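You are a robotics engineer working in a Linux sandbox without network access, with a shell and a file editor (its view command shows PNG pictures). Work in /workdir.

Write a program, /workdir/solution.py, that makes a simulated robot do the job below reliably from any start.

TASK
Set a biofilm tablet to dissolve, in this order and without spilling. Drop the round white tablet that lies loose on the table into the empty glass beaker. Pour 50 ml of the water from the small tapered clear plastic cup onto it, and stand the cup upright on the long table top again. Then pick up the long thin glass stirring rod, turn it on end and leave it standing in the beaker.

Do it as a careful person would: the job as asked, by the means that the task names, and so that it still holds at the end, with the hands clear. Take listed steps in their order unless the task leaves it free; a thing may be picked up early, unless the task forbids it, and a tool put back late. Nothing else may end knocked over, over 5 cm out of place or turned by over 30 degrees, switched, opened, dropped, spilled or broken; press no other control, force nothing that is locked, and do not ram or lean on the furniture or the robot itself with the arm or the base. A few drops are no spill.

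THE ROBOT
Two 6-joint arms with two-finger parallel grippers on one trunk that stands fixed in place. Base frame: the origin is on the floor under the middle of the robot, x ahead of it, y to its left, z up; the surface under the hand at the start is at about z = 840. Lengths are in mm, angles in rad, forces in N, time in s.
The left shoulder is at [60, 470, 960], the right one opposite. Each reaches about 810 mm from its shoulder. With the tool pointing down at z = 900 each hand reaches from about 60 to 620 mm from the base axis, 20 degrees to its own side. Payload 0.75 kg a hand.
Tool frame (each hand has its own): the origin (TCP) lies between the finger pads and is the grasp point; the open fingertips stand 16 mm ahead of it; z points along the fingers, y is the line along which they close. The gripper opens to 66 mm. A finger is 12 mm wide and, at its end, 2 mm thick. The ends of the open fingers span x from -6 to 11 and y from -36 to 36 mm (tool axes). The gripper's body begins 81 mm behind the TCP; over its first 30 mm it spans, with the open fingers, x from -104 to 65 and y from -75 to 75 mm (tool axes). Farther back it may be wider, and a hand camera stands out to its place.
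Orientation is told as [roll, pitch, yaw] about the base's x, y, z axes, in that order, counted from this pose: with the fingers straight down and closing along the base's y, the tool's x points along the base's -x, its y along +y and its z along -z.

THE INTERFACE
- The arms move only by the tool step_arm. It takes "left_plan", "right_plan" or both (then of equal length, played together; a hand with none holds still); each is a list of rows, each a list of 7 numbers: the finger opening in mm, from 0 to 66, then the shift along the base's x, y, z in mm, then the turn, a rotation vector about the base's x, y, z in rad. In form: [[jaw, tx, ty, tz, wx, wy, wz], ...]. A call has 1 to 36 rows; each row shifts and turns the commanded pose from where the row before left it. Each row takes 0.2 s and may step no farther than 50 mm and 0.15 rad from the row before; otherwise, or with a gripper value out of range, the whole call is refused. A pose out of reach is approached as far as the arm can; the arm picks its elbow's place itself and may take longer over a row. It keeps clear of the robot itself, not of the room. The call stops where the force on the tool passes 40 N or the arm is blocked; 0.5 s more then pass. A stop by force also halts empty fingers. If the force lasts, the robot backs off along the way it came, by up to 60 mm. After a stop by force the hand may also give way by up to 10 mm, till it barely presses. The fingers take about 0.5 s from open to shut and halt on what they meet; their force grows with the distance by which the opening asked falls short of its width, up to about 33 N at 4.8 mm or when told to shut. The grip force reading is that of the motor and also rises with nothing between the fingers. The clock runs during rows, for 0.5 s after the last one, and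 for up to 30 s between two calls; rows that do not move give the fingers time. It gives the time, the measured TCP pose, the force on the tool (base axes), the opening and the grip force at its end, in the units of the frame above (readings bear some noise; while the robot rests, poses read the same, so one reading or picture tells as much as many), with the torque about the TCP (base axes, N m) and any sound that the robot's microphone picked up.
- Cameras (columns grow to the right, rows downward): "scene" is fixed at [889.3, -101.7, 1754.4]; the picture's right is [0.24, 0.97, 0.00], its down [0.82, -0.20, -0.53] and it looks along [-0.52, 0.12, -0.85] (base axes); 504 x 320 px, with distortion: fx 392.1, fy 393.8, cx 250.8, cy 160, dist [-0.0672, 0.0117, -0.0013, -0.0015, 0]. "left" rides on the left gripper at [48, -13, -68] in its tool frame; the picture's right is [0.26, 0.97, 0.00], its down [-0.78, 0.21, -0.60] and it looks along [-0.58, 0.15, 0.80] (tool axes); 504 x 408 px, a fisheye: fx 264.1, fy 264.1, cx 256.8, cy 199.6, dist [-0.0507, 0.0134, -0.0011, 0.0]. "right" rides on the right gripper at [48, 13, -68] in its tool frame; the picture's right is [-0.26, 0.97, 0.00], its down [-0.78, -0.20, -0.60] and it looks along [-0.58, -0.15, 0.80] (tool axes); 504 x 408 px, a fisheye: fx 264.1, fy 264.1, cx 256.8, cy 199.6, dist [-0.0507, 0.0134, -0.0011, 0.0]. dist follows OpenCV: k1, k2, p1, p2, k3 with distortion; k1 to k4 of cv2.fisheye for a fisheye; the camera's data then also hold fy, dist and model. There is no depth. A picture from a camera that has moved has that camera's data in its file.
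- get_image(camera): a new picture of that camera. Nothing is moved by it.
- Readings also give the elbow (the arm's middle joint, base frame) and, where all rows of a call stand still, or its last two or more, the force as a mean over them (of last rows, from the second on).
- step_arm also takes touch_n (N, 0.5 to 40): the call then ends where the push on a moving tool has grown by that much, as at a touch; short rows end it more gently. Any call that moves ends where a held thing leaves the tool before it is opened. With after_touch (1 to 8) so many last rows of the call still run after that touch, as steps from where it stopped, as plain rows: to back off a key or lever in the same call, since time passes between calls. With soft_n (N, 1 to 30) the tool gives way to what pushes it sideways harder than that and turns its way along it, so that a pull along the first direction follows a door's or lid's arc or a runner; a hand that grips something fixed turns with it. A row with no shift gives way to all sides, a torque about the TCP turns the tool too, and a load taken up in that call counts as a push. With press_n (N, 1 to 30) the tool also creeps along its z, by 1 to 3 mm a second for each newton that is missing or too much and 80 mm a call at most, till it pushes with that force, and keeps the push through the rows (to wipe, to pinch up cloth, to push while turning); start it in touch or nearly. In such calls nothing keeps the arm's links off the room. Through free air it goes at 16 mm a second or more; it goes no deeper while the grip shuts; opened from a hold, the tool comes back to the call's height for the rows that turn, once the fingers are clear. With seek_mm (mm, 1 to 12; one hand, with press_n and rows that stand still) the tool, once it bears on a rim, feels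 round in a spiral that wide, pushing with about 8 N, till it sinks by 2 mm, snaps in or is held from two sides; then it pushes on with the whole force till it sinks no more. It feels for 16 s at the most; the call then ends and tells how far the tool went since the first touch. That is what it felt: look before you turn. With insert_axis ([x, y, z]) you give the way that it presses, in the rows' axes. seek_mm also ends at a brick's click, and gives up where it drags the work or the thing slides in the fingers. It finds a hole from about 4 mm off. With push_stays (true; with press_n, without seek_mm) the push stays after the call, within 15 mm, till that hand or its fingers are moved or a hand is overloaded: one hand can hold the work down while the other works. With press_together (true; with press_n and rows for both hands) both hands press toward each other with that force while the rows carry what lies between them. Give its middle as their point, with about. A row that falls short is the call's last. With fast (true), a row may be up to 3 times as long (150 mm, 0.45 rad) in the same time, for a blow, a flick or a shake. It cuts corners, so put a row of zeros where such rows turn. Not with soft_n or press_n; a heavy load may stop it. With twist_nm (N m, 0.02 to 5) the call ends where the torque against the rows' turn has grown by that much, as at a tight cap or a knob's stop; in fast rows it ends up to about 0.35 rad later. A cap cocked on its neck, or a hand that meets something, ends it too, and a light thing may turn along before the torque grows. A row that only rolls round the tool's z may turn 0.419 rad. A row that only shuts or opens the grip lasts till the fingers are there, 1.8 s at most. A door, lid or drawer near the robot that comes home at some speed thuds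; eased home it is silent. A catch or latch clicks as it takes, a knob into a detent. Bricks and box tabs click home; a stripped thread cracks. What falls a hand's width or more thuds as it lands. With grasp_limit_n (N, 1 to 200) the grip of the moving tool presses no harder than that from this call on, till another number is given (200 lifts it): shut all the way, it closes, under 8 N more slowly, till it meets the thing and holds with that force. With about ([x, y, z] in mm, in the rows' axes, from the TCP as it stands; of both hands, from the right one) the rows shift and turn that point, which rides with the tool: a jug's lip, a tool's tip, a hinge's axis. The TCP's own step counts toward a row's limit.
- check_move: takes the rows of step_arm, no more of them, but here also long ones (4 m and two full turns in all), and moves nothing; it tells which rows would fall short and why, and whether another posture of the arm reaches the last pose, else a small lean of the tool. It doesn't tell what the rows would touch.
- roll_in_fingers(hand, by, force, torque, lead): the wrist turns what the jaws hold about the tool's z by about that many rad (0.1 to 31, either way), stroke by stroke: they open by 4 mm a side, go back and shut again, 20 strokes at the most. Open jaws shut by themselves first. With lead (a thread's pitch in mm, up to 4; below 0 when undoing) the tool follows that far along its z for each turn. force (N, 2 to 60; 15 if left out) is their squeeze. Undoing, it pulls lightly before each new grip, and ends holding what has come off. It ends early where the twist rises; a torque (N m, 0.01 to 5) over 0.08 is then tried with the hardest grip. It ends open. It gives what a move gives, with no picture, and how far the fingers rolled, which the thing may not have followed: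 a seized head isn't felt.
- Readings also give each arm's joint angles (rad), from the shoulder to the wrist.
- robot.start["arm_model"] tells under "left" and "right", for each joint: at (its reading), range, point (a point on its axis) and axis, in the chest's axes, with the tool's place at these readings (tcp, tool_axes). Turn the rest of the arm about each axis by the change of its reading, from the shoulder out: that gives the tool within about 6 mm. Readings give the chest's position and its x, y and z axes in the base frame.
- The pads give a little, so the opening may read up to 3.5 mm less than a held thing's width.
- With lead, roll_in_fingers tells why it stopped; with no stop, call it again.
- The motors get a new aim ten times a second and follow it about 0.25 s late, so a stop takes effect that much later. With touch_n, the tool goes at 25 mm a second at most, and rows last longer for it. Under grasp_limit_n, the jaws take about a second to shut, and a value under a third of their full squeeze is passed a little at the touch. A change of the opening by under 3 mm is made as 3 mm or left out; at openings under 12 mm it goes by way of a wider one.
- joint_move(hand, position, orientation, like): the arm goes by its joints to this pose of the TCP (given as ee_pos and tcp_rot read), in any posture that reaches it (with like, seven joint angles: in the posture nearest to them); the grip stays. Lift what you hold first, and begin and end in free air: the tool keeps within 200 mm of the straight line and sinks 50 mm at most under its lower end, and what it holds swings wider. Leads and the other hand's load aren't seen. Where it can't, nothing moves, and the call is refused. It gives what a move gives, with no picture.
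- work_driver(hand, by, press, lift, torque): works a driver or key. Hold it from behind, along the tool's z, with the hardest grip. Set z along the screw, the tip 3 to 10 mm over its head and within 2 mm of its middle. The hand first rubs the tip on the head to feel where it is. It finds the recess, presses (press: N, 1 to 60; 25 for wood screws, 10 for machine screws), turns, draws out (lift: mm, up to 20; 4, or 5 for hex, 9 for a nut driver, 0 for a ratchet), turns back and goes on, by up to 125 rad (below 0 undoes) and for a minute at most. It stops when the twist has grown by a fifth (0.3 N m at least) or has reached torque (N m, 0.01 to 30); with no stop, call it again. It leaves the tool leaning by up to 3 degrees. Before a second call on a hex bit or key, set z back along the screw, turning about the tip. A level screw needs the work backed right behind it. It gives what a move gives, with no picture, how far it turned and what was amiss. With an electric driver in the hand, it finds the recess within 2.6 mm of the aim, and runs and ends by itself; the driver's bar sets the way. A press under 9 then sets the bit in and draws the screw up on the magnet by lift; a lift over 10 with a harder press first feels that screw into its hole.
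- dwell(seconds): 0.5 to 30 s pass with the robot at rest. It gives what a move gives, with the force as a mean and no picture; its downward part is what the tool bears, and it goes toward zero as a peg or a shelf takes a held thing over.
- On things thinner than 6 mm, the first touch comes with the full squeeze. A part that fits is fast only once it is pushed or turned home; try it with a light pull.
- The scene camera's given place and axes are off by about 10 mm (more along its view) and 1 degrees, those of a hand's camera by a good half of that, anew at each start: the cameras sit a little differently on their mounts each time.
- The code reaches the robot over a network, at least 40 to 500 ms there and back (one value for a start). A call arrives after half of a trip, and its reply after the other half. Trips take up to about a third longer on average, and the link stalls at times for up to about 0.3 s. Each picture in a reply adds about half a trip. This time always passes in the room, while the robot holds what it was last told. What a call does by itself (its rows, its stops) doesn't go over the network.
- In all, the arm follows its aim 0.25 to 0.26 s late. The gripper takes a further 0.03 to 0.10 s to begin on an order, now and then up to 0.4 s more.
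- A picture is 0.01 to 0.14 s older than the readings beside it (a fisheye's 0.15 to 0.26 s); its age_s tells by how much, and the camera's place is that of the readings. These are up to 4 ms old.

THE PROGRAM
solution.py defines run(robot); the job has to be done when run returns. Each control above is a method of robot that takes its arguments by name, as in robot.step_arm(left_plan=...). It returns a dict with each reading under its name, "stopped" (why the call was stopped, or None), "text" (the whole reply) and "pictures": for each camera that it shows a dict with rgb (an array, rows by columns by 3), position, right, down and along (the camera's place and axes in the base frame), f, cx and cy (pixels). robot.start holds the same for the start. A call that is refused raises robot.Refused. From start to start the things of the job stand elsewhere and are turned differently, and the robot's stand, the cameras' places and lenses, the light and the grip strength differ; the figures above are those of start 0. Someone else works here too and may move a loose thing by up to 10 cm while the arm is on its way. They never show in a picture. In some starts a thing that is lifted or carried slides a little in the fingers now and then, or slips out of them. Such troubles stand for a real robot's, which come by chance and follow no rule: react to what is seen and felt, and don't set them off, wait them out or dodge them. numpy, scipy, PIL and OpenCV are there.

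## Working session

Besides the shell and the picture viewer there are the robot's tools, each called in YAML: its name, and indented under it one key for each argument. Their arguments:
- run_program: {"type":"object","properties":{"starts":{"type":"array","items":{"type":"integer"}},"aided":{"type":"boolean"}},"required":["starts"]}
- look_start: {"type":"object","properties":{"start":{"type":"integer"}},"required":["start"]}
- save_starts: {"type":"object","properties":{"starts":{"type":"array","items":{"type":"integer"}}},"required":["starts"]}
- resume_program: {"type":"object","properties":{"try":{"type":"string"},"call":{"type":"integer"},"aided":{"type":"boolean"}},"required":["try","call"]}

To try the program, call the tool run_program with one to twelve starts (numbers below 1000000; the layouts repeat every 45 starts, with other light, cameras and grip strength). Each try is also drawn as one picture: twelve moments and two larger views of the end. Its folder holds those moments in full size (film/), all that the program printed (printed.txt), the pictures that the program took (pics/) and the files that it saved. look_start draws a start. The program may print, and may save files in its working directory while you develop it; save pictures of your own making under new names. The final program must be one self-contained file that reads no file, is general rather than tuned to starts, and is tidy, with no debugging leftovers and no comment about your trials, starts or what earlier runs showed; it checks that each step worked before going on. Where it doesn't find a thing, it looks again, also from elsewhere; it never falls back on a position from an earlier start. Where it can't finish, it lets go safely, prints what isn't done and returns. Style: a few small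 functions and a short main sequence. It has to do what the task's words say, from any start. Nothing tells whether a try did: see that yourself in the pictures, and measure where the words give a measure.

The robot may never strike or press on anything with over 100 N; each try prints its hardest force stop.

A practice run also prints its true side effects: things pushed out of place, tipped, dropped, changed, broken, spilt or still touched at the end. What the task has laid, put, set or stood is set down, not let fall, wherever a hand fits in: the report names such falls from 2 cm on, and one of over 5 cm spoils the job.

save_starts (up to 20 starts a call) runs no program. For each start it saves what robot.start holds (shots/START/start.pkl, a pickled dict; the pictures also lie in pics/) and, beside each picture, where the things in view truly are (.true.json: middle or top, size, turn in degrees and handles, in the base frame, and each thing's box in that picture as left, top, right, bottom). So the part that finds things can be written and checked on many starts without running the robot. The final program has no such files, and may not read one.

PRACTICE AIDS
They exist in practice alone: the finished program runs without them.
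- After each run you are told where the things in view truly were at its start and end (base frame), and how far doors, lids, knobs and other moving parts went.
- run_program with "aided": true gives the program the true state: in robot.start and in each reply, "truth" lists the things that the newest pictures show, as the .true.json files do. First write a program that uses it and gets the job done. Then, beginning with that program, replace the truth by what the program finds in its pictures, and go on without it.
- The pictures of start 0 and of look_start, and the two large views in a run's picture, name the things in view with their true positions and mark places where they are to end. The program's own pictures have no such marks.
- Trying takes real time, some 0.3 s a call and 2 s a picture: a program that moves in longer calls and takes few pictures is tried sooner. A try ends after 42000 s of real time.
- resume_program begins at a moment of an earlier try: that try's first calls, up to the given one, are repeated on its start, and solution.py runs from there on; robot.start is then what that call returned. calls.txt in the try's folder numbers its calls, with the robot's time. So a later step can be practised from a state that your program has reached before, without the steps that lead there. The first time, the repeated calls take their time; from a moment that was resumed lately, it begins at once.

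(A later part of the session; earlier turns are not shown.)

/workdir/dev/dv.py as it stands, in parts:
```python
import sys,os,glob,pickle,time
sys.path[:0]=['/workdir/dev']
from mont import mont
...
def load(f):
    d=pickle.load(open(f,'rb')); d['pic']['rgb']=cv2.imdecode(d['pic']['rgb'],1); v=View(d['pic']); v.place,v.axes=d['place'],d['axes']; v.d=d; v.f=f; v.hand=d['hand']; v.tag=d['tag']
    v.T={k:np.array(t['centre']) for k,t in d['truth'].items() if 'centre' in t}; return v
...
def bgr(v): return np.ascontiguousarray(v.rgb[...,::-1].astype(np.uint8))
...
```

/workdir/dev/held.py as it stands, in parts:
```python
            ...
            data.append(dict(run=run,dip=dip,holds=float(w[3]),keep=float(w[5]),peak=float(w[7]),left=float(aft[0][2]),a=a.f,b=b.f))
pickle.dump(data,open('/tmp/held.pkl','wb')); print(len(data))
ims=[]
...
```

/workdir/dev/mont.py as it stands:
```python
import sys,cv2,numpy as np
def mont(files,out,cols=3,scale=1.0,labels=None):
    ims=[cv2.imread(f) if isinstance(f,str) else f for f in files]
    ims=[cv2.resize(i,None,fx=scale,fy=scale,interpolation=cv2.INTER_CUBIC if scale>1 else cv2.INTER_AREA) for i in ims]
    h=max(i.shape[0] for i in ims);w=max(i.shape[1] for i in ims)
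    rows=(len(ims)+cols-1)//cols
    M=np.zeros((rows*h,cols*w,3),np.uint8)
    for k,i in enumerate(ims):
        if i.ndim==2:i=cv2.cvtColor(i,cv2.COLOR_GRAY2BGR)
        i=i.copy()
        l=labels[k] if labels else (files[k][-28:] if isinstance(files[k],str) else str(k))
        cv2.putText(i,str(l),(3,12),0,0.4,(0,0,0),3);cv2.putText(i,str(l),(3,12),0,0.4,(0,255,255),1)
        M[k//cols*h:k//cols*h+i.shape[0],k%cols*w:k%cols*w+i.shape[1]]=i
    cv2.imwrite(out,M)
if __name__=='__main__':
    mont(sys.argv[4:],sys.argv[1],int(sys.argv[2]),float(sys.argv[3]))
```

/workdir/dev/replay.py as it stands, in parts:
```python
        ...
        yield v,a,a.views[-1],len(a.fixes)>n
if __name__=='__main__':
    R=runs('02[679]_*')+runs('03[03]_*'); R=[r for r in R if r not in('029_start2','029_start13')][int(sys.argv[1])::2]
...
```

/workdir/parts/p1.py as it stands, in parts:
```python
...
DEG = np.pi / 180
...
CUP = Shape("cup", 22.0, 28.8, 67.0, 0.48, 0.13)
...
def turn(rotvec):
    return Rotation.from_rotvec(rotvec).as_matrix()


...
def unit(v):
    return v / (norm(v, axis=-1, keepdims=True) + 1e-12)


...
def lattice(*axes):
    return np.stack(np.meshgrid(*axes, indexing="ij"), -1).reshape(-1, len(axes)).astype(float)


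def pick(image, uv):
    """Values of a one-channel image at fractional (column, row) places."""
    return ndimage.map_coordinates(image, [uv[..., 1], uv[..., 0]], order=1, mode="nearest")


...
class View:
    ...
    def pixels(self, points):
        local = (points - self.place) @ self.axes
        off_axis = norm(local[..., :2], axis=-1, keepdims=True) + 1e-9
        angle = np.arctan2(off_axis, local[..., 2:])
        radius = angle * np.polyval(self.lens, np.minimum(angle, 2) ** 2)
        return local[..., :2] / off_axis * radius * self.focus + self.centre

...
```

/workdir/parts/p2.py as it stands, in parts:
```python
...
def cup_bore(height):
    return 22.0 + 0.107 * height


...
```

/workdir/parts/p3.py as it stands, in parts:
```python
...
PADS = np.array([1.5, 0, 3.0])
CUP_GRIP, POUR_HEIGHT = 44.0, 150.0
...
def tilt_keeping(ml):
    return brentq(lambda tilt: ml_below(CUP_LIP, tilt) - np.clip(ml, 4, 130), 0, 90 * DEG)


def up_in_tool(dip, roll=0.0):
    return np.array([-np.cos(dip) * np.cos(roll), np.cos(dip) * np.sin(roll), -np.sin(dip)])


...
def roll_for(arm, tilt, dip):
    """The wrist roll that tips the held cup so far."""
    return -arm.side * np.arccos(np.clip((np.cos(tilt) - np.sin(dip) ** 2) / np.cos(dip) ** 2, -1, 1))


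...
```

View /workdir/v/a.png

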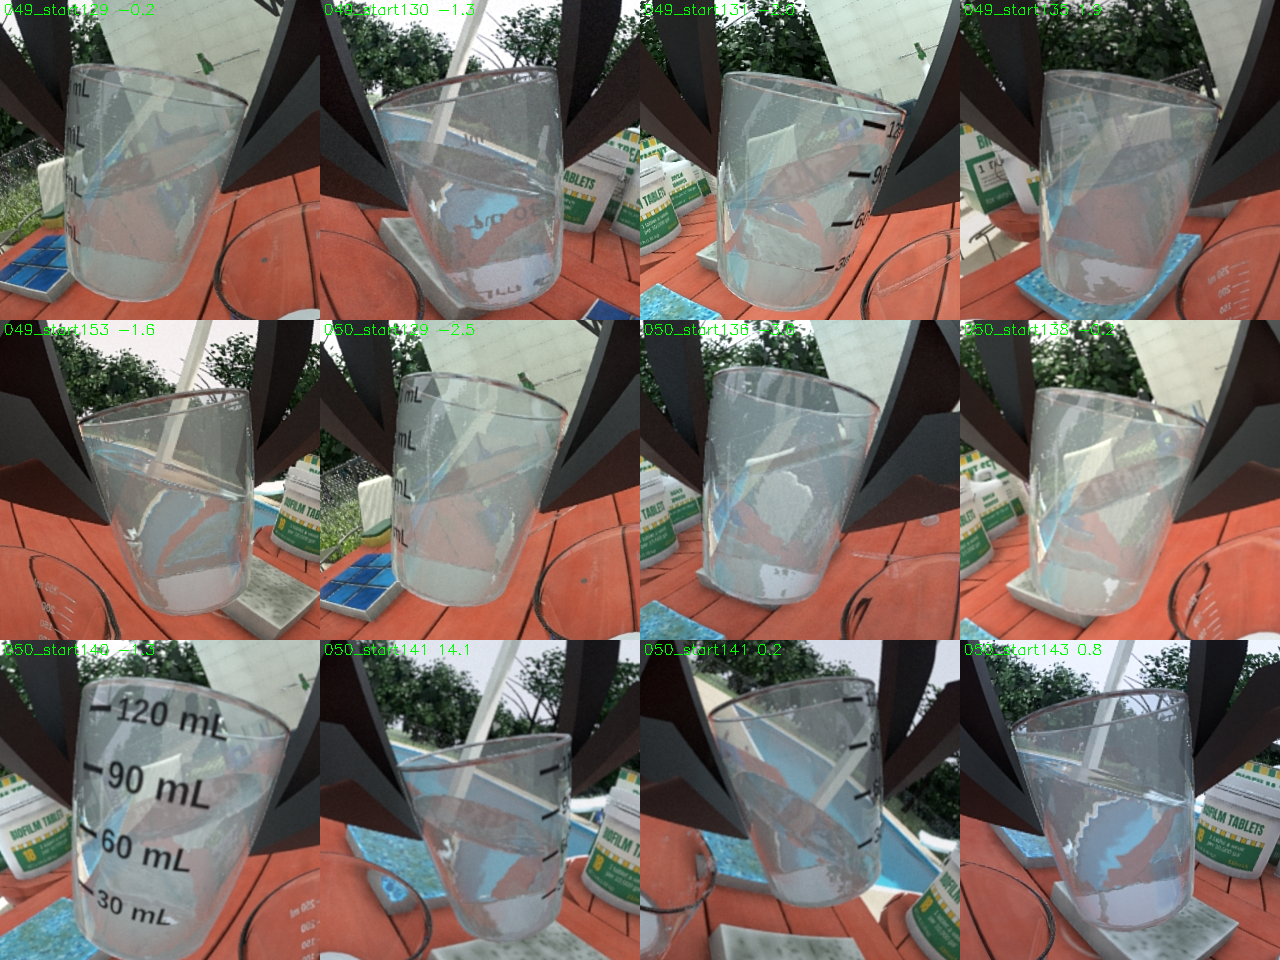

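```bash
cd /workdir && cat > dev/held2.py <<'EOF'
import sys,re; sys.path.insert(0,'/workdir/dev')
from dv import *
np.set_printoptions(precision=1)
def outline(seats,eye):
    """seats: n x 4 (dip, x, y, z) -> points n x m x 3 in the tool frame and neighbours"""
    dip=seats[:,0,None,None]
    axis=-np.cos(dip)*X-np.sin(dip)*Z
    foot=seats[:,None,1:]-CUP_GRIP*axis
    side=unit(np.cross(axis,eye-foot)); front=np.cross(side,axis)
    a=np.linspace(0,2*np.pi,41)[:,None]
    rim=foot+CUP.height*axis+CUP.top*(np.cos(a)*side+np.sin(a)*front)
    a=np.linspace(0,np.pi,21)[:,None]
    base=foot+0.5*axis+(CUP.foot+0.6)*(np.cos(a)*side+np.sin(a)*front)
    h=np.linspace(3,CUP.height-3,16)[:,None]
    r=cup_bore(h)+0.6; dist=((eye-foot)*front).sum(-1,keepdims=True); he=((eye-foot)*axis).sum(-1,keepdims=True)
    s=(cup_bore(he)+0.6)/dist
    walls=[foot+h*axis+r*(s*front+w*np.sqrt(1-s*s)*side) for w in (1,-1)]
    return [rim,base,*walls]
def fit(v,dip):
    place,axes=v.d['tool']; eye=(v.place-place)@axes
    dx,dy=(ndimage.gaussian_filter(v.light,(1,1,0),order=o) for o in ((0,1,0),(1,0,0)))
    g=((dx+1j*dy)**2).sum(2); e=(dx*dx+dy*dy).sum(2)
    def score(seats,blur):
        f=ndimage.gaussian_filter(g/(ndimage.gaussian_filter(e,1.5)+3*0.015**2),blur)
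        tot=[]
        for C in outline(seats,eye):
            uv=v.pixels(place+C@axes.T); d=unit(np.diff(uv,axis=1))@[1,1j]; m=(uv[:,1:]+uv[:,:-1])/2
            tot.append(-(pick(f,m)*np.conj(d*d)).real)
        return np.concatenate(tot,1).mean(1)
    seat=np.r_[dip,PADS]
    for steps,blur in (((3*DEG,2,1,2),2.5),((1*DEG,.7,.4,.7),1),((.4*DEG,.3,.2,.3),.5)):
        n=7 if blur>2 else 3
        seats=seat+lattice(range(-n,n+1),range(-n,n+1),range(-1,2),range(-n,n+1))*steps
        s=score(seats,blur); seat=seats[s.argmax()]
    return seat,s.max(),[place+C[0]@axes.T for C in outline(seat[None],eye)]
if __name__=='__main__':
  data=pickle.load(open('/tmp/held.pkl','rb')); ims=[]
  for d in data:
    for k in 'ab':
        v=load(d[k]); seat,s,C=fit(v,d['dip']*DEG); d['seat'+k]=seat; d['s'+k]=s
        d['up'+k]=v.d['tool'][1][2]
    im=bgr(v)
    for u in v.pixels(np.concatenate(C)): cv2.circle(im,(int(round(u[0])),int(round(u[1]))),1,(0,255,0),-1)
    im=np.ascontiguousarray(im[::-1,::-1][70:390,92:412]); cv2.putText(im,'%s %.1f'%(d['run'],d['left']-d['keep']),(3,14),0,.5,(0,255,0)); ims.append(im)
    print(d['run'],'dip',d['dip'],'err %5.1f'%(d['left']-d['keep']),*['| %5.1f %s %.2f'%(d['seat'+k][0]/DEG-d['dip'],d['seat'+k][1:]-PADS,d['s'+k]) for k in 'ab'],flush=True)
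  pickle.dump(data,open('/tmp/held2.pkl','wb'))
  ims=ims[-12:]; cv2.imwrite('v/a.png',np.vstack([np.hstack(ims[k:k+4]) for k in (0,4,8)]))
EOF
rm -f v/*.png; time python3 dev/held2.py
```

```text
030_start2 dip 26.0 err   4.1 |   1.4 [-1.4  0.2  2.9] 0.94 |   6.4 [-2.6  0.   2. ] 0.96
030_start2 dip 26.0 err   2.6 |  -0.2 [-0.7  0.   1.3] 0.93 |   7.6 [-8.3 -0.2 -1.7] 1.02
030_start27 dip 40.0 err  -1.4 |   0.0 [-1.6  0.   5. ] 1.16 |   0.4 [-1.   0.   6.4] 0.97
030_start9 dip 40.0 err   3.9 |   1.0 [-2.7  0.   5.7] 1.05 |   1.0 [-2.7 -0.2  5.7] 0.99
033_start13 dip 26.0 err  -1.4 |   2.4 [-0.3  0.4  2.3] 0.84 |   1.0 [-0.6  0.   1.6] 0.89
033_start25 dip 40.0 err  -0.2 |   0.0 [-2.   0.   6.3] 0.87 |   0.4 [-1.6 -0.2  6.3] 0.80
033_start42 dip 40.0 err  -2.3 |   0.0 [-1.7 -0.2  1.7] 1.01 |   0.0 [-1.7 -0.2  2. ] 0.99
033_start43 dip 40.0 err   1.9 |   2.0 [-0.6 -0.2  5. ] 1.03 |   1.6 [-1.3 -0.2  5. ] 0.93
034_start56 dip 40.0 err  -0.4 |   0.4 [-1.6  0.6  1.9] 1.16 |   0.6 [-1.3  0.2  3.6] 0.92
034_start60 dip 30.0 err   3.4 |   5.4 [ 2.7 -0.4  4.6] 0.98 |   6.2 [ 3.  -0.2  6.2] 1.01
034_start64 dip 40.0 err  -1.6 |   0.4 [-0.3  0.4  2.3] 1.15 |   0.2 [0.  0.2 3.9] 0.94
034_start77 dip 40.0 err   1.5 |   0.6 [-1.  -0.4  3.6] 0.91 |   1.0 [-2.  -0.2  3.7] 0.96
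034_start80 dip 40.0 err  -1.8 |   0.6 [-2.  -0.2  1.3] 1.01 |   1.0 [-3.7  0.4  4.4] 0.80
046_start107 dip 35.0 err   2.7 |   5.0 [-2.6 -0.2 -0.1] 1.15 |   5.0 [-3.   0.   0.3] 1.06
046_start112 dip 35.0 err  -3.0 |  -0.6 [1.7 0.  2.7] 1.02 |   1.0 [ 1.4 -0.2  2.3] 0.86
046_start118 dip 40.0 err  -1.7 |   0.0 [-1.6 -0.4  3.3] 1.06 |  -0.4 [-1.6 -0.4  3.3] 0.98
046_start120 dip 26.0 err   0.9 |   0.6 [1.1 0.  5. ] 0.76 |   5.0 [-0.9  0.   4.6] 0.76
046_start139 dip 35.0 err  -2.6 |   0.0 [1.1 0.2 3.3] 0.93 |   0.2 [1.4 0.4 5.2] 0.86
046_start142 dip 30.0 err  -2.2 |  -0.0 [-2.6  0.2  1.6] 1.06 |   0.8 [-2.   0.2  1.7] 0.97
047_start100 dip 40.0 err   1.9 |   0.0 [-4.   0.4  1.7] 1.05 |   0.4 [-3.   0.4  2.8] 0.95
047_start102 dip 40.0 err  -2.8 |   0.4 [-0.4  0.6  2.7] 1.03 |   0.6 [-0.3  0.6  2.7] 0.93
047_start108 dip 40.0 err  -2.6 |  -0.4 [0.3 0.2 2. ] 1.11 |   1.0 [0.4 0.2 3.2] 0.83
047_start111 dip 40.0 err  -3.0 |   0.0 [-0.7  0.   3.3] 1.05 |   0.6 [-0.6  0.2  5.3] 0.89
047_start113 dip 40.0 err  -0.7 |   0.8 [-1.3 -0.2  1. ] 1.10 |   1.0 [-1.3 -0.2  1.3] 1.02
047_start116 dip 35.0 err  -1.3 |  -0.2 [-2.   0.4  1.7] 1.03 |  -0.4 [-2.   0.4  2.3] 0.87
048_start119 dip 40.0 err  -2.7 |   0.0 [ 1.4 -0.4  3.6] 1.03 |   0.0 [ 1.1 -0.4  3.9] 0.97
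048_start121 dip 35.0 err  -0.9 |   0.6 [-3.6  0.2  2.9] 1.00 |   2.2 [-3.1  0.2  3.6] 0.89
048_start123 dip 40.0 err   0.7 |   1.4 [-6.  -0.2  2.6] 1.05 |   1.4 [-6.  -0.2  2.6] 0.99
048_start124 dip 35.0 err  -2.4 |   0.0 [-3.   0.   2.6] 0.93 |   0.2 [-2.6 -0.2  4. ] 0.91
048_start126 dip 40.0 err  -0.3 |   1.0 [-4.4  0.   2.6] 1.13 |   1.2 [-4.6  0.   3.1] 0.89
048_start127 dip 40.0 err   1.1 |   0.8 [-2.1 -0.6  2.4] 0.95 |   0.4 [-2.6 -0.4  3. ] 0.90
049_start128 dip 40.0 err  -1.1 |   1.4 [-4.6  0.2  0.2] 1.02 |   1.0 [-4.3  0.2  1. ] 0.98
049_start129 dip 40.0 err  -0.2 |  -0.6 [ 0.7 -0.2  6.3] 1.06 |   0.0 [ 0.7 -0.2  5.9] 1.00
049_start130 dip 40.0 err  -1.3 |   1.0 [-2.9  0.4  2.2] 0.98 |   1.0 [-1.9  0.4  3.3] 0.97
049_start131 dip 40.0 err  -2.0 |   0.6 [-4.  -0.2  3.3] 1.03 |   0.8 [-3.7 -0.2  3. ] 1.00
049_start135 dip 40.0 err   1.9 |   1.0 [-3.3 -0.2  3.9] 0.96 |   0.6 [-3.7  0.   4.6] 0.99
049_start153 dip 40.0 err  -1.6 |   0.4 [-4.7  0.   3. ] 1.15 |   0.6 [-4.2 -0.2  4.5] 0.96
050_start129 dip 40.0 err  -2.5 |   0.6 [-3.6 -0.4  5.3] 1.09 |  -1.2 [-4.9 -0.6  6.7] 1.03
050_start136 dip 40.0 err  -3.6 |   1.0 [-2.  -0.2  4.3] 1.04 |  -2.0 [-10.6  -0.2  -1.7] 1.00
050_start138 dip 40.0 err  -0.2 |   0.4 [-2.7 -0.2  1.3] 1.00 |   0.4 [-2.4 -0.2  1.4] 0.87
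050_start140 dip 40.0 err  -1.3 |   0.8 [-4.4 -0.2  2. ] 0.96 |   1.2 [-3.7 -0.2  3.4] 0.93
050_start141 dip 40.0 err  14.1 |  -1.0 [ 2.   0.6 14.4] 0.82 |  -0.4 [ 0.7 -0.8 14.9] 0.84
050_start141 dip 40.0 err   0.2 |   4.0 [-9.7  0.4 -4.6] 0.93 |   4.2 [-10.3  -0.4  -2.6] 0.82
050_start143 dip 40.0 err   0.8 |   0.6 [-3.6  0.   1.6] 1.09 |   2.8 [-2.3 -0.2 -0.6] 0.93
real	0m25.671s
user	0m24.493s
sys	0m1.356s
```

View /workdir/v/a.png

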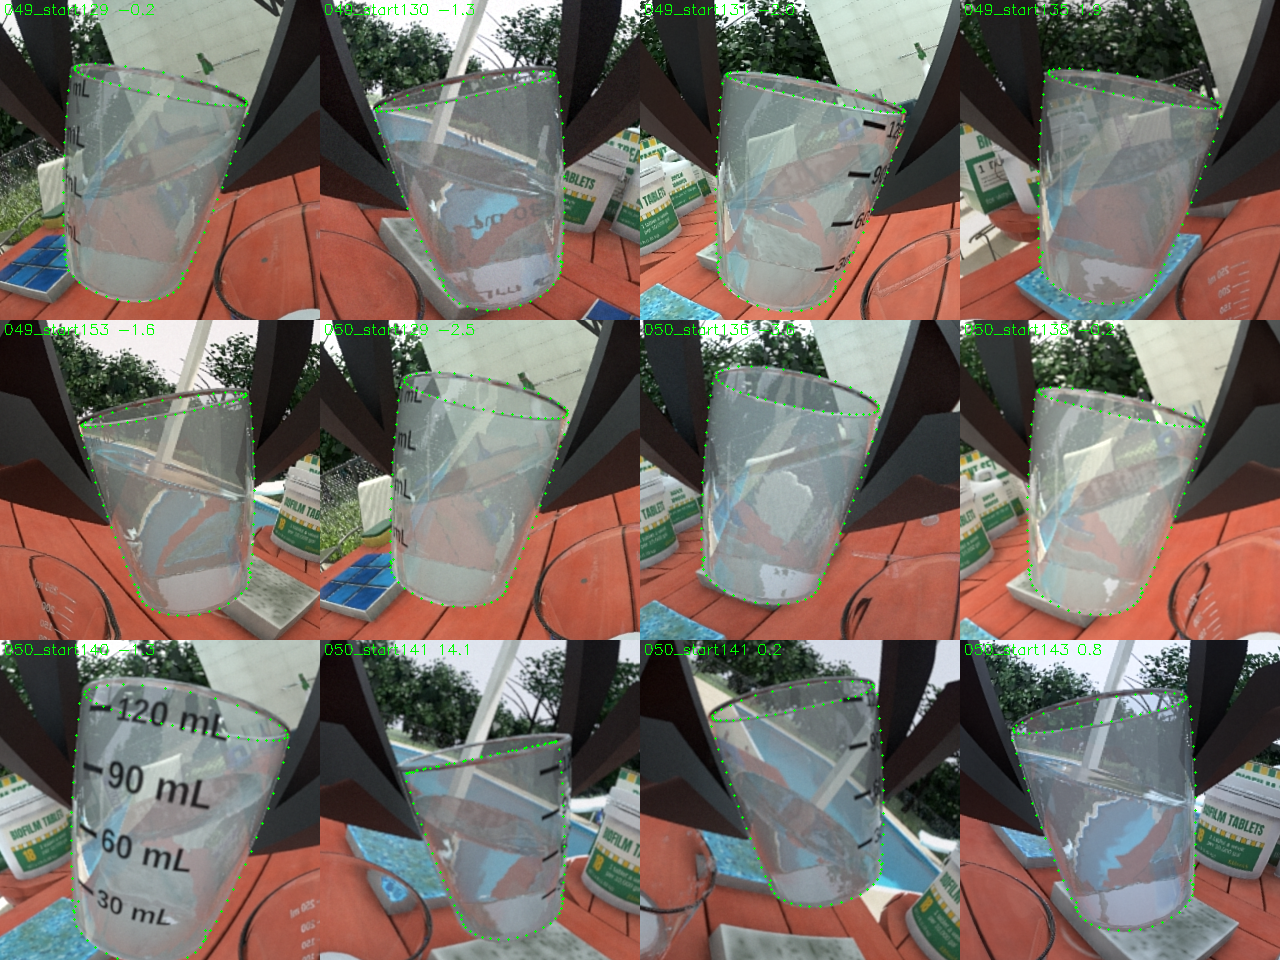

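```bash
cd /workdir && rm -f v/*.png; python3 - <<'EOF'
import sys; sys.path.insert(0,'/workdir/dev')
from held2 import *
data=pickle.load(open('/tmp/held2.pkl','rb'))
d=[x for x in data if x['err' if 'err' in x else 'left']-x['keep']>10][0]
ims=[]
for k in 'ab':
    v=load(d[k])
    R=[fit(v,(40+p)*DEG) for p in (-16,-8,-1.5,0,1.5,8,16)]
    for r in R: print(k,'%.1f'%(r[0][0]/DEG-40),r[0][1:]-PADS,'%.2f'%r[1])
    seat,s,C=max(R,key=lambda r:r[1])
    im=cv2.resize(bgr(v),None,fx=2,fy=2,interpolation=cv2.INTER_CUBIC)
    for u in v.pixels(np.concatenate(C))*2+.5: cv2.circle(im,(int(round(u[0])),int(round(u[1]))),1,(0,255,0),-1)
    ims.append(im[::-1,::-1][200:780,200:800])
    print('up in tool',d['up'+k]*100, 'gap',v.d['gap'])
cv2.imwrite('v/a.png',np.hstack(ims))
EOF
awk '$1>270 && $1<380' runs/050_start141/log.txt | cut -c1-150
```

```text
a -1.0 [ 2.   0.6 14.4] 0.82
a -1.0 [ 2.   0.6 14.4] 0.82
a 7.5 [3.6 0.6 6.1] 0.97
a -1.0 [ 2.   0.6 14.4] 0.82
a 7.5 [3.6 0.6 6.1] 0.97
a 7.4 [3.6 0.6 6.1] 0.97
a -1.0 [ 2.   0.6 14.4] 0.82
up in tool [-69.9   0.2 -71.5] gap 53.5
b -0.4 [ 0.7 -0.8 14.9] 0.84
b 7.4 [3.4 0.6 6. ] 0.88
b 7.5 [3.4 0.6 5.9] 0.87
b -0.4 [ 0.7 -0.8 14.9] 0.84
b 7.5 [3.4 0.6 5.9] 0.87
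b 7.4 [3.4 0.6 6. ] 0.88
b 7.4 [3.4 0.6 6. ] 0.88
up in tool [-57.2 -49.8 -65.2] gap 53.5
 270.4 find 29 beaker [594.9 -73.1] 0.65 [0.5 0.5] locate
 274.9 find 30 cup [340.2 -46. ] 1.00 [ 0.2 -6. ] locate
 274.9 choose pour_options right 40.0
 283.2 find 31 cup [339.5 -46.9] 0.86 [-0.7 -0.9] close_in
 286.4 find 32 cup [339.6 -45.9] 0.48 [0.1 1. ] close_in
 286.4 fit_rim 31 cup [ 1.6  0.2 -0.8] 0.81
 286.4 fit_rim 32 cup [ 2.2  2.8 -1. ] 0.76
 286.4 water_in_cup 74.0 [(75.1, 0.6), (72.9, 0.96)]
 295.6 grip right 53.3 [-4.9 -5.4  5.6] tcp [339.1 -45.  887.7]
 302.2 find 33 beaker [595.2 -71.9] 0.58 [-5.4  0.4] locate
 314.0 fit_rim 34 beaker [0.4 0.8 3.6] 0.62
 323.6 tip_cup holds 74.0 keep 24.0 peak 71.3
 359.9 find 35 beaker [596.2 -73.4] 0.75 [ 1.  -1.5] locate
 364.6 find 36 cup [340.9 -41.8] 1.02 [1.3 4.1] locate
 364.6 choose pour_options right 40.0
 373.0 find 37 cup [340.2 -42.2] 0.93 [-0.7 -0.4] close_in
 376.1 find 38 cup [340.1 -40.9] 0.61 [-0.1  1.3] close_in
 376.1 fit_rim 37 cup [ 1.6  0.2 -0.8] 0.80
 376.1 fit_rim 38 cup [ 2.4  2.6 -0.8] 0.76
 376.1 water_in_cup 38.1 [(38.8, 0.71), (37.7, 0.9)]
```

View /workdir/v/a.png

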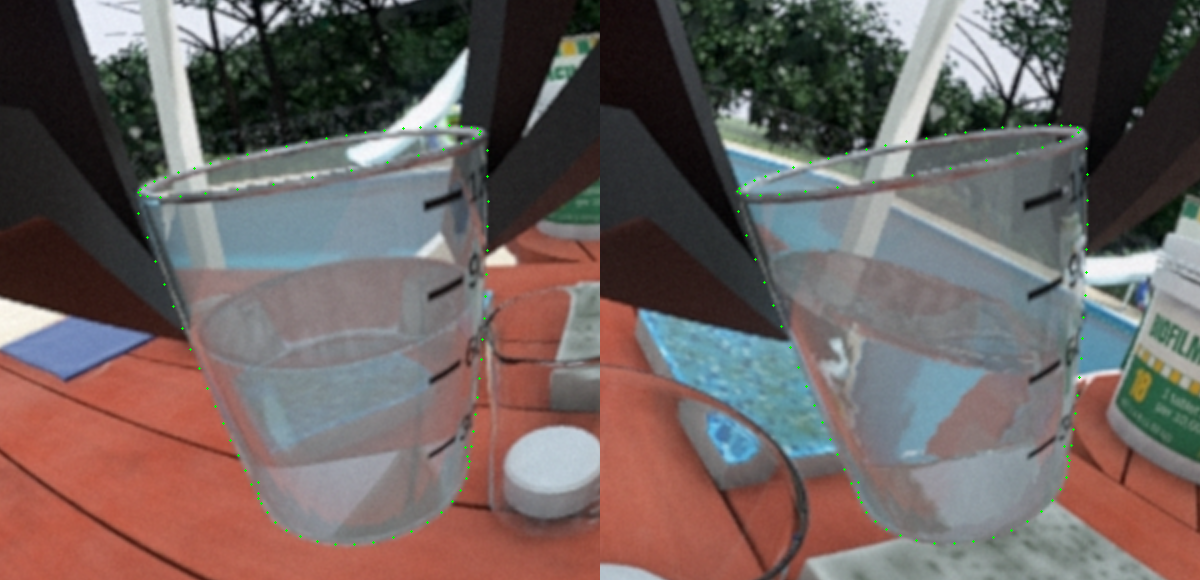

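```bash
cd /workdir && cat > dev/held3.py <<'EOF'
import sys; sys.path.insert(0,'/workdir/dev')
from dv import *
np.set_printoptions(precision=1)
def cup_outline(seats, eye):
    """The held cup's rim, foot and sides as seen from the eye; a seat is a dip and the gripped point."""
    axis = -np.cos(seats[:, :1, None]) * X - np.sin(seats[:, :1, None]) * Z
    foot = seats[:, None, 1:] - CUP_GRIP * axis
    side = unit(np.cross(axis, eye - foot))
    curves = [np.linspace(*ends) for ends in (([0, 67], [360, 67], 41), ([0, 0.5], [180, 0.5], 21),
                                             ([18, 3], [18, 64], 16), ([162, 3], [162, 64], 16))]
    return [foot + height * axis + (cup_bore(height) + 0.3) * (np.cos(angle * DEG) * side + np.sin(angle * DEG) * np.cross(side, axis))
            for angle, height in (curve.T[..., None] for curve in curves)]
def fit(v,dip):
    place,axes=v.d['tool']; eye=(v.place-place)@axes
    dx,dy=(ndimage.gaussian_filter(v.light,(1,1,0),order=o) for o in ((0,1,0),(1,0,0)))
    edges=((dx+1j*dy)**2).sum(2)/(ndimage.gaussian_filter((dx*dx+dy*dy).sum(2),1.5)+7e-4)
    edges=ndimage.gaussian_filter(edges,1)
    seats=np.r_[dip,PADS]+lattice(np.arange(-15,15.1,1)*DEG,np.arange(-14,14.1,1),[0],np.arange(-14,17.1,1))
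    tot=0
    for C in cup_outline(seats,eye):
        uv=v.pixels(place+C@axes.T); d=unit(np.diff(uv,axis=1))@[1,1j]
        tot=tot-(pick(edges,(uv[:,1:]+uv[:,:-1])/2)*np.conj(d*d)).real.sum(1)/90
    k=tot.argmax(); other=tot[abs(seats[:,0]-seats[k,0])>3.5*DEG].max()
    return seats[k],tot[k],other
if __name__=='__main__':
  data=pickle.load(open('/tmp/held.pkl','rb'))
  for d in data:
    v=load(d['b']); t=time.time(); seat,s,o=fit(v,d['dip']*DEG); d['seat']=seat; d['axes']=v.d['tool'][1]; d['hand']=v.hand
    print(d['run'],'err %5.1f'%(d['left']-d['keep']),'| %5.1f %s %.2f %.2f'%(seat[0]/DEG-d['dip'],seat[1:]-PADS,s,o),'%.1fs'%(time.time()-t),end=' || ' if data.index(d)%2==0 else '\n',flush=True)
  pickle.dump(data,open('/tmp/held3.pkl','wb'))
EOF
python3 dev/held3.py; python3 - <<'EOF'
import sys; sys.path.insert(0,'/workdir/dev')
from dv import *
data=pickle.load(open('/tmp/held3.pkl','rb')); rows=[]
for d in data:
    class A: side=1 if d['hand']=='right' else -1
    dip=d['dip']*DEG; ready=tilt_keeping(d['holds'])-12*DEG; swing=roll_for(A,d['peak']*DEG,dip)-roll_for(A,ready,dip)
    ax=d['axes']@turn(Z*swing)
    t=[np.arccos((ax@up_in_tool(x))[2])/DEG for x in (dip,d['seat'][0])]
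    need=tilt_keeping(d['left'])/DEG
    rows.append([d['run']>='046',d['peak']-need,t[0]-need,t[1]-need,d['holds'],d['dip'],A.side])
    if d['run']>='046': print(d['run'],np.array(rows[-1][1:]),end=' || ' if len(rows)%2 else '\n')
R=np.array(rows,float)
for g in (0,1): print('\n',g,R[R[:,0]==g,1:4].mean(0),R[R[:,0]==g,1:4].std(0).round(2).tolist())
EOF
```

```text
030_start2 err   4.1 |   5.0 [-3.  0.  1.] 0.81 0.62 0.8s || 030_start2 err   2.6 |   8.0 [-8.  0. -2.] 0.76 0.61 0.7s
030_start27 err  -1.4 |   0.0 [-1.  0.  5.] 0.75 0.56 0.6s || 030_start9 err   3.9 |   1.0 [-2.  0.  5.] 0.78 0.56 0.8s
033_start13 err  -1.4 |   1.0 [-1.  0.  2.] 0.71 0.59 0.7s || 033_start25 err  -0.2 |   0.0 [-2.  0.  7.] 0.67 0.53 0.7s
033_start42 err  -2.3 |   0.0 [-2.  0.  2.] 0.71 0.58 0.6s || 033_start43 err   1.9 |   2.0 [-1.  0.  5.] 0.74 0.55 0.6s
034_start56 err  -0.4 |   1.0 [-1.  0.  3.] 0.71 0.58 0.7s || 034_start60 err   3.4 |   6.0 [3. 0. 5.] 0.77 0.54 0.7s
034_start64 err  -1.6 |   0.0 [-2.  0.  6.] 0.66 0.49 0.8s || 034_start77 err   1.5 |   2.0 [-1.  0.  3.] 0.78 0.58 0.6s
034_start80 err  -1.8 |   2.0 [-1.  0.  2.] 0.63 0.48 0.6s || 046_start107 err   2.7 |   5.0 [-2.  0.  0.] 0.74 0.55 0.6s
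046_start112 err  -3.0 |   1.0 [2. 0. 2.] 0.65 0.49 0.7s || 046_start118 err  -1.7 |   0.0 [-1.  0.  3.] 0.77 0.54 0.6s
046_start120 err   0.9 |   6.0 [0. 0. 4.] 0.64 0.49 0.6s || 046_start139 err  -2.6 |   2.0 [2. 0. 4.] 0.77 0.62 0.7s
046_start142 err  -2.2 |   1.0 [-2.  0.  2.] 0.78 0.62 0.7s || 047_start100 err   1.9 |   1.0 [-3.  0.  3.] 0.67 0.49 0.7s
047_start102 err  -2.8 |   3.0 [-1.  0.  4.] 0.67 0.55 0.7s || 047_start108 err  -2.6 |   0.0 [1. 0. 3.] 0.65 0.56 0.6s
047_start111 err  -3.0 |   0.0 [-1.  0.  4.] 0.73 0.57 0.8s || 047_start113 err  -0.7 |   1.0 [-1.  0.  1.] 0.85 0.61 0.6s
047_start116 err  -1.3 |   2.0 [-1.  0.  2.] 0.72 0.65 0.6s || 048_start119 err  -2.7 |   0.0 [2. 0. 4.] 0.72 0.53 0.7s
048_start121 err  -0.9 |   2.0 [-3.  0.  4.] 0.71 0.50 0.6s || 048_start123 err   0.7 |   1.0 [-6.  0.  3.] 0.73 0.57 0.7s
048_start124 err  -2.4 |   2.0 [-2.  0.  3.] 0.71 0.62 0.8s || 048_start126 err  -0.3 |   1.0 [-4.  0.  3.] 0.77 0.61 0.6s
048_start127 err   1.1 |   0.0 [-2.  0.  3.] 0.69 0.50 0.6s || 049_start128 err  -1.1 |   2.0 [-4.  0.  1.] 0.71 0.53 0.7s
049_start129 err  -0.2 |   0.0 [1. 0. 6.] 0.83 0.51 0.8s || 049_start130 err  -1.3 |   1.0 [-2.  0.  2.] 0.65 0.54 0.7s
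049_start131 err  -2.0 |  -1.0 [-4.  0.  4.] 0.76 0.63 0.7s || 049_start135 err   1.9 |   1.0 [-3.  0.  4.] 0.83 0.57 0.6s
049_start153 err  -1.6 |   1.0 [-4.  0.  3.] 0.79 0.58 0.7s || 050_start129 err  -2.5 |  -1.0 [-5.  0.  7.] 0.73 0.50 0.7s
050_start136 err  -3.6 |  -2.0 [-10.   0.  -2.] 0.81 0.61 0.7s || 050_start138 err  -0.2 |   0.0 [-2.  0.  1.] 0.70 0.50 0.6s
050_start140 err  -1.3 |   1.0 [-4.  0.  2.] 0.65 0.58 0.7s || 050_start141 err  14.1 |   0.0 [ 2.  0. 13.] 0.65 0.64 0.7s
050_start141 err   0.2 |   4.0 [-10.   0.  -4.] 0.73 0.54 0.7s || 050_start143 err   0.8 |   3.0 [-2.  0. -1.] 0.74 0.57 0.6s
046_start107 [ 7.4  7.3  5.  83.8 35.  -1. ]
046_start112 [ 4.8  4.9  4.4 79.3 35.   1. ] || 046_start118 [ 5.4  5.5  5.5 83.8 40.  -1. ]
046_start120 [ 6.7  6.1  4.1 73.3 26.  -1. ] || 046_start139 [ 4.9  5.7  4.7 75.9 35.  -1. ]
046_start142 [ 5.2  5.9  5.5 79.7 30.  -1. ] || 047_start100 [ 6.8  6.3  5.8 82.6 40.   1. ]
047_start102 [ 4.7  4.5  2.7 76.2 40.   1. ] || 047_start108 [ 4.7  4.4  4.4 75.5 40.   1. ]
047_start111 [ 4.5  4.1  4.1 77.7 40.  -1. ] || 047_start113 [ 5.7  5.6  5.  80.8 40.  -1. ]
047_start116 [ 5.3  5.4  4.4 74.2 35.  -1. ] || 048_start119 [ 4.3  4.1  4.1 81.3 40.   1. ]
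048_start121 [ 5.2  5.7  4.7 75.9 35.   1. ] || 048_start123 [ 5.9  6.   5.4 77.7 40.  -1. ]
048_start124 [ 4.4  4.5  3.6 81.7 35.   1. ] || 048_start126 [ 5.4  4.8  4.1 72.  40.   1. ]
048_start127 [ 6.   5.4  5.4 82.6 40.  -1. ] || 049_start128 [ 5.1  5.2  4.1 80.8 40.   1. ]
049_start129 [ 5.5  5.8  5.8 74.  40.  -1. ] || 049_start130 [ 5.   5.1  4.5 79.7 40.   1. ]
049_start131 [ 4.6  4.7  5.3 75.1 40.  -1. ] || 049_start135 [ 6.4  6.2  5.6 81.7 40.  -1. ]
049_start153 [ 4.8  5.   4.4 82.  40.   1. ] || 050_start129 [ 4.3  4.2  4.8 74.2 40.  -1. ]
050_start136 [ 3.9  4.4  5.6 82.4 40.  -1. ] || 050_start138 [ 5.5  5.4  5.4 72.6 40.  -1. ]
050_start140 [ 5.   5.   4.4 73.7 40.  -1. ] || 050_start141 [12.1 11.2 11.2 74.  40.   1. ]
050_start141 [ 5.7  5.5  3.1 38.1 40.   1. ] || 050_start143 [ 5.9  5.8  4.2 83.1 40.   1. ]

 0 [5.7 5.5 4.6] [0.88, 0.95, 0.8]

 1 [5.5 5.5 4.9] [1.42, 1.27, 1.38]
```

run_program:
  starts: [104,106,110,114,134,174]

```text
start 104: the program ran to its end; ended at 552 s after 191 calls; force stops 0; side effects: none; picture: runs/051_start104/film.png
truly, at the start (base frame, mm): pool tablet middle [344.0, 463.0, 850.0], turned -76.0 degrees; lab beaker middle [442.0, 100.0, 887.0], turned -1.0 degrees; dosing cup middle [397.0, 282.0, 874.0], turned 178.0 degrees; patio table top [590.0, -250.0, 840.0], turned -90.0 degrees; stirring rod middle [384.0, -51.0, 843.0], turned -127.0 degrees; sample cell middle [550.0, -153.0, 872.0], turned -90.0 degrees; sample cell middle [562.0, -191.0, 872.0], turned -90.0 degrees; sample cell middle [574.0, -229.0, 872.0], turned -90.0 degrees
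truly, at the end (base frame, mm): lab beaker middle [443.0, 100.0, 887.0], turned -1.0 degrees; dosing cup middle [398.0, 280.0, 874.0], turned 177.0 degrees; patio table top [590.0, -250.0, 840.0], turned -90.0 degrees; stirring rod middle [403.0, 81.0, 959.0], turned -149.0 degrees; grout brush middle [314.0, -659.0, 848.0], turned -90.0 degrees; power key middle [560.0, -682.0, 878.0], slid to -0.0 (shut 0.0, open 2.0); sample cell middle [574.0, -229.0, 872.0], turned -90.0 degrees; sample cell middle [562.0, -191.0, 872.0], turned -90.0 degrees; zero key middle [560.0, -710.0, 878.0], slid to -0.0 (shut 0.0, open 2.0); sample cell middle [550.0, -153.0, 872.0], turned -90.0 degrees; read key middle [560.0, -738.0, 878.0], slid to -0.0 (shut 0.0, open 2.0); biofilm spray trigger middle [560.0, -823.0, 1065.0], turned to -0.0 degrees (shut 0.0, open 20.0)
truly, parts that move: biofilm spray trigger turns from 0 (shut) to 20 (open) degrees: -0 at the start, -0 to -0 on the way, -0 at the end; power key slides from 0 (shut) to 2 (open) mm: -0 at the start, -0 to -0 on the way, -0 at the end; zero key slides from 0 (shut) to 2 (open) mm: -0 at the start, -0 to -0 on the way, -0 at the end; read key slides from 0 (shut) to 2 (open) mm: -0 at the start, -0 to -0 on the way, -0 at the end
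Trouble: the left arm stopped: stopped in row 5 (left hand): the held thing left the tool; the commanded pose is now the measured one.
Poured 50 ml.
Done.

start 106: the program ran to its end; ended at 417 s after 152 calls; force stops 0; side effects: none; picture: runs/051_start106/film.png
truly, at the start (base frame, mm): pool tablet middle [387.0, 185.0, 850.0], turned -89.0 degrees; lab beaker middle [488.0, 62.0, 887.0], turned -43.0 degrees; dosing cup middle [507.0, 277.0, 874.0], turned -2.0 degrees; patio table top [590.0, -250.0, 840.0], turned -90.0 degrees; stirring rod middle [390.0, -23.0, 843.0], turned 92.0 degrees; sample cell middle [550.0, -271.0, 872.0], turned -90.0 degrees
truly, at the end (base frame, mm): lab beaker middle [486.0, 63.0, 887.0], turned -45.0 degrees; dosing cup middle [506.0, 276.0, 874.0], turned -2.0 degrees; patio table top [590.0, -250.0, 840.0], turned -90.0 degrees; stirring rod middle [473.0, 17.0, 960.0], turned 67.0 degrees; grout brush middle [314.0, -659.0, 848.0], turned -90.0 degrees; sample cell middle [574.0, -347.0, 872.0], turned -90.0 degrees; sample cell middle [562.0, -309.0, 872.0], turned -90.0 degrees; sample cell middle [550.0, -271.0, 872.0], turned -90.0 degrees; power key middle [560.0, -682.0, 878.0], slid to -0.0 (shut 0.0, open 2.0); zero key middle [560.0, -710.0, 878.0], slid to -0.0 (shut 0.0, open 2.0); read key middle [560.0, -738.0, 878.0], slid to -0.0 (shut 0.0, open 2.0); biofilm spray trigger middle [560.0, -823.0, 1065.0], turned to -0.0 degrees (shut 0.0, open 20.0)
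truly, parts that move: biofilm spray trigger turns from 0 (shut) to 20 (open) degrees: -0 at the start, -0 to -0 on the way, -0 at the end; power key slides from 0 (shut) to 2 (open) mm: -0 at the start, -0 to -0 on the way, -0 at the end; zero key slides from 0 (shut) to 2 (open) mm: -0 at the start, -0 to -0 on the way, -0 at the end; read key slides from 0 (shut) to 2 (open) mm: -0 at the start, -0 to -0 on the way, -0 at the end
Trouble: things are not where they were around the tablet.
Poured 51 ml.
Done.

start 110: the program ran to its end; ended at 468 s after 172 calls; force stops 0; side effects: none; picture: runs/051_start110/film.png
truly, at the start (base frame, mm): pool tablet middle [324.0, 49.0, 850.0], turned 30.0 degrees; lab beaker middle [367.0, -52.0, 887.0], turned -150.0 degrees; dosing cup middle [479.0, 161.0, 874.0], turned -24.0 degrees; patio table top [590.0, -300.0, 840.0], turned -90.0 degrees; stirring rod middle [371.0, -305.0, 843.0], turned -152.0 degrees; sample cell middle [515.0, -380.0, 872.0], turned -90.0 degrees; sample cell middle [527.0, -418.0, 872.0], turned -90.0 degrees
truly, at the end (base frame, mm): lab beaker middle [366.0, -52.0, 887.0], turned -150.0 degrees; dosing cup middle [480.0, 156.0, 874.0], turned -37.0 degrees; patio table top [590.0, -300.0, 840.0], turned -90.0 degrees; stirring rod middle [359.0, -100.0, 961.0], turned -102.0 degrees; sample cell middle [515.0, -380.0, 872.0], turned -90.0 degrees; sample cell middle [527.0, -418.0, 872.0], turned -90.0 degrees; sample cell middle [539.0, -456.0, 872.0], turned -90.0 degrees; grout brush middle [314.0, -709.0, 848.0], turned -90.0 degrees
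Poured 51 ml.
Done.

start 114: the program ran to its end; ended at 417 s after 152 calls; force stops 0; side effects: none; picture: runs/051_start114/film.png
truly, at the start (base frame, mm): pool tablet middle [384.0, 72.0, 850.0], turned 49.0 degrees; lab beaker middle [506.0, 79.0, 887.0], turned 131.0 degrees; dosing cup middle [516.0, 201.0, 874.0], turned 98.0 degrees; patio table top [590.0, -300.0, 840.0], turned -90.0 degrees; stirring rod middle [447.0, -134.0, 843.0], turned -156.0 degrees
truly, at the end (base frame, mm): lab beaker middle [471.0, 9.0, 887.0], turned 128.0 degrees; dosing cup middle [516.0, 204.0, 874.0], turned 99.0 degrees; patio table top [590.0, -300.0, 840.0], turned -90.0 degrees; stirring rod middle [451.0, -34.0, 961.0], turned -113.0 degrees; sample cell middle [588.0, -380.0, 872.0], turned -90.0 degrees; grout brush middle [314.0, -709.0, 848.0], turned -90.0 degrees; sample cell middle [600.0, -418.0, 872.0], turned -90.0 degrees; sample cell middle [612.0, -456.0, 872.0], turned -90.0 degrees; power key middle [560.0, -732.0, 878.0], slid to -0.0 (shut 0.0, open 2.0)
truly, parts that move: power key slides from 0 (shut) to 2 (open) mm: -0 at the start, -0 to -0 on the way, -0 at the end
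Trouble: things are not where they were around the tablet.
Poured 51 ml.
Done.

start 134: the program ran to its end; ended at 463 s after 165 calls; force stops 0; side effects: none; picture: runs/051_start134/film.png
truly, at the start (base frame, mm): pool tablet middle [340.0, 101.0, 850.0], turned -166.0 degrees; lab beaker middle [593.0, -138.0, 887.0], turned 47.0 degrees; dosing cup middle [594.0, 219.0, 874.0], turned -5.0 degrees; patio table top [590.0, -300.0, 840.0], turned -90.0 degrees; stirring rod middle [403.0, -265.0, 843.0], turned 60.0 degrees; cleaning cloth middle [703.0, 483.0, 843.0], its own corners [[610.0, 580.0, 843.0], [604.0, 396.0, 843.0], [790.0, 389.0, 843.0], [795.0, 573.0, 843.0]], 100% lying open; sample cell middle [604.0, -380.0, 872.0], turned -90.0 degrees
truly, at the end (base frame, mm): lab beaker middle [596.0, -137.0, 887.0], turned 47.0 degrees; dosing cup middle [388.0, -10.0, 874.0], turned -45.0 degrees; patio table top [590.0, -300.0, 840.0], turned -90.0 degrees; stirring rod middle [575.0, -96.0, 959.0], turned 119.0 degrees; grout brush middle [314.0, -709.0, 848.0], turned -90.0 degrees; sample cell middle [604.0, -380.0, 872.0], turned -90.0 degrees; sample cell middle [616.0, -418.0, 872.0], turned -90.0 degrees; sample cell middle [628.0, -456.0, 872.0], turned -90.0 degrees
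Poured 50 ml.
Done.

start 174: the program ran to its end; ended at 380 s after 138 calls; force stops 0; side effects: none; picture: runs/051_start174/film.png
truly, at the start (base frame, mm): pool tablet middle [425.0, 303.0, 850.0], turned -14.0 degrees; lab beaker middle [417.0, 15.0, 887.0], turned -35.0 degrees; dosing cup middle [614.0, 110.0, 874.0], turned 179.0 degrees; patio table top [590.0, -100.0, 840.0], turned -90.0 degrees; stirring rod middle [555.0, -192.0, 843.0], turned -134.0 degrees; sample cell middle [550.0, -317.0, 872.0], turned -90.0 degrees
truly, at the end (base frame, mm): lab beaker middle [416.0, 15.0, 887.0], turned -35.0 degrees; dosing cup middle [612.0, 109.0, 874.0], turned 179.0 degrees; patio table top [590.0, -100.0, 840.0], turned -90.0 degrees; stirring rod middle [375.0, 42.0, 959.0], turned 149.0 degrees; grout brush middle [314.0, -509.0, 848.0], turned -90.0 degrees; biofilm spray trigger middle [560.0, -673.0, 1065.0], turned to -0.0 degrees (shut 0.0, open 20.0); power key middle [560.0, -532.0, 878.0], slid to -0.0 (shut 0.0, open 2.0); sample cell middle [562.0, -355.0, 872.0], turned -90.0 degrees; sample cell middle [574.0, -393.0, 872.0], turned -90.0 degrees; zero key middle [560.0, -560.0, 878.0], slid to -0.0 (shut 0.0, open 2.0); sample cell middle [550.0, -317.0, 872.0], turned -90.0 degrees; read key middle [560.0, -588.0, 878.0], slid to -0.0 (shut 0.0, open 2.0); turbidity meter middle [610.0, -560.0, 858.0], turned -90.0 degrees; biofilm spray middle [560.0, -710.0, 975.0], turned -90.0 degrees; meter hood middle [657.0, -560.0, 904.0], turned to -0.0 degrees (shut 0.0, open 105.0)
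truly, parts that move: power key slides from 0 (shut) to 2 (open) mm: -0 at the start, -0 to -0 on the way, -0 at the end; meter hood turns from 0 (shut) to 105 (open) degrees: -0 at the start, -0 to -0 on the way, -0 at the end; zero key slides from 0 (shut) to 2 (open) mm: -0 at the start, -0 to -0 on the way, -0 at the end; read key slides from 0 (shut) to 2 (open) mm: -0 at the start, -0 to -0 on the way, -0 at the end; biofilm spray trigger turns from 0 (shut) to 20 (open) degrees: -0 at the start, -0 to -0 on the way, -0 at the end
Poured 50 ml.
Done.
```

```bash
cd /workdir; for s in 104 110; do echo == $s; grep -vE "^ *[0-9.]+ (find|fit_rim|   nofix)" runs/051_start$s/log.txt | cut -c1-190; done; rm -f v/*.png; ls runs/051_start104/film; python3 - <<'EOF'
import cv2,glob,numpy as np
ims=[]
for s in (104,106,110,114,134,174):
    im=cv2.imread(f'/workdir/runs/051_start{s}/film.png'); h=im.shape[0]
    c=cv2.resize(im[400:600,960:1280],None,fx=1.4,fy=1.4,interpolation=cv2.INTER_CUBIC); cv2.putText(c,str(s),(5,270),0,.6,(0,255,0),2); ims.append(c)
cv2.imwrite('/workdir/v/a.png',np.vstack([np.hstack(ims[:3]),np.hstack(ims[3:])]))
EOF
```

```text
== 104
 111.8 tablet_in_beaker False
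 121.0 choose tablet_options left [85.0, 0.0, 85.0]
 141.0 grip left 47.9 [-0.2  0.   0.4] tcp [342.4 460.6 861.4]
 144.0    !! left ['stopped in row 5 (left hand): the held thing left the tool; the commanded pose is now the measured one'] [ -0.6  -9.  129.3  -2.5  56.   -0.9] [-2.1  1.  -0.6]
 144.0 TROUBLE the left arm stopped: stopped in row 5 (left hand): the held thing left the tool; the commanded pose is now the measured one
 144.0    lag 107 [ -0.3 -17.1 115.5  -2.6  75.7  -0.5] [ -0.6  -9.  129.3  -2.5  56.   -0.9]
 160.7 tablet_in_beaker False
 255.6 choose tablet_options left [85.0, 0.0, 85.0]
 275.3 grip left 47.9 [ 3.1 -1.   7.2] tcp [343.9 462.2 860.6]
 318.4 tablet_in_beaker True
 334.9 choose pour_options left 40.0
 347.1 water_in_cup 78.6 [(79.7, 0.71), (77.7, 0.97)]
 356.2 grip left 53.6 [-0.7 -0.3  3.1] tcp [391.5 281.1 886.1]
 389.5 tip_cup holds 78.6 keep 28.6 peak 69.1
 425.2 choose pour_options left 40.0
 437.4 water_in_cup 28.4 [(28.8, 0.68), (28.1, 0.75)]
 452.3 choose rod_options right [[[0.6, 0.8, 0.0], 185, 12.0, 0.0], 12.0, 172.0]
 474.6 grip right 5.8 [ 7.2 11.9 -0.1] tcp [345.2 -92.4 853.1]
 511.9    lag 14 [ 60.6 -21.  119.    0.   -0.8 168.4] [ 60.6 -19.3 118.8   8.9  -0.7 159.5]
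 538.9 leaning_rod_score 0.67
 538.9 rod_in_beaker True
== 110
 101.2 tablet_in_beaker False
 117.1 choose tablet_options left [65.0, 0.0, 65.0]
 133.3 grip left 48.9 [-1.2  2.9  4.8] tcp [320.4  51.2 860.8]
 151.6    !! left ['heard: thud'] [-60.4  34.4  62.8  -0.2  55.5  -0.6] [ 5.5 -9.2 -1.8]
 168.9 tablet_in_beaker True
 185.5 choose pour_options left 40.0
 195.4 water_in_cup 75.3 [(75.3, 0.92), (75.3, 0.97)]
 203.9 grip left 52.3 [-6.4  4.5  2.7] tcp [472.8 165.5 885.8]
 237.3 tip_cup holds 75.3 keep 25.3 peak 70.7
 254.9    lag 16 [-37.3  -1.2 128.7   0.   -1.4  -0.6] [-37.1   1.  128.6   7.2  -1.3  -7.8]
 271.5 choose pour_options left 40.0
 281.4 water_in_cup 35.4 [(35.8, 0.85), (35.2, 0.93)]
 288.9 grip left 51.9 [-4.2  5.6  2.1] tcp [478.4 160.  886.5]
 324.1 tip_cup holds 35.4 keep 25.3 peak 70.7
 356.2 choose pour_options left 40.0
 366.0 water_in_cup 23.8 [(23.6, 0.79), (24.0, 0.9)]
 378.6 choose rod_options right [[[0.9, 0.5, 0.0], 185, 12.0, 0.0], 12.0, -172.0]
 397.7 grip right 5.9 [-2.5  0.6  4.8] tcp [ 318.6 -331.1  853.4]
 455.9 leaning_rod_score 0.80
 455.9 rod_in_beaker True
00_0s.png
01_28s.png
02_52s.png
03_85s.png
04_129s.png
05_152s.png
06_196s.png
07_235s.png
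08_295s.png
09_376s.png
10_443s.png
11_552s.png
```

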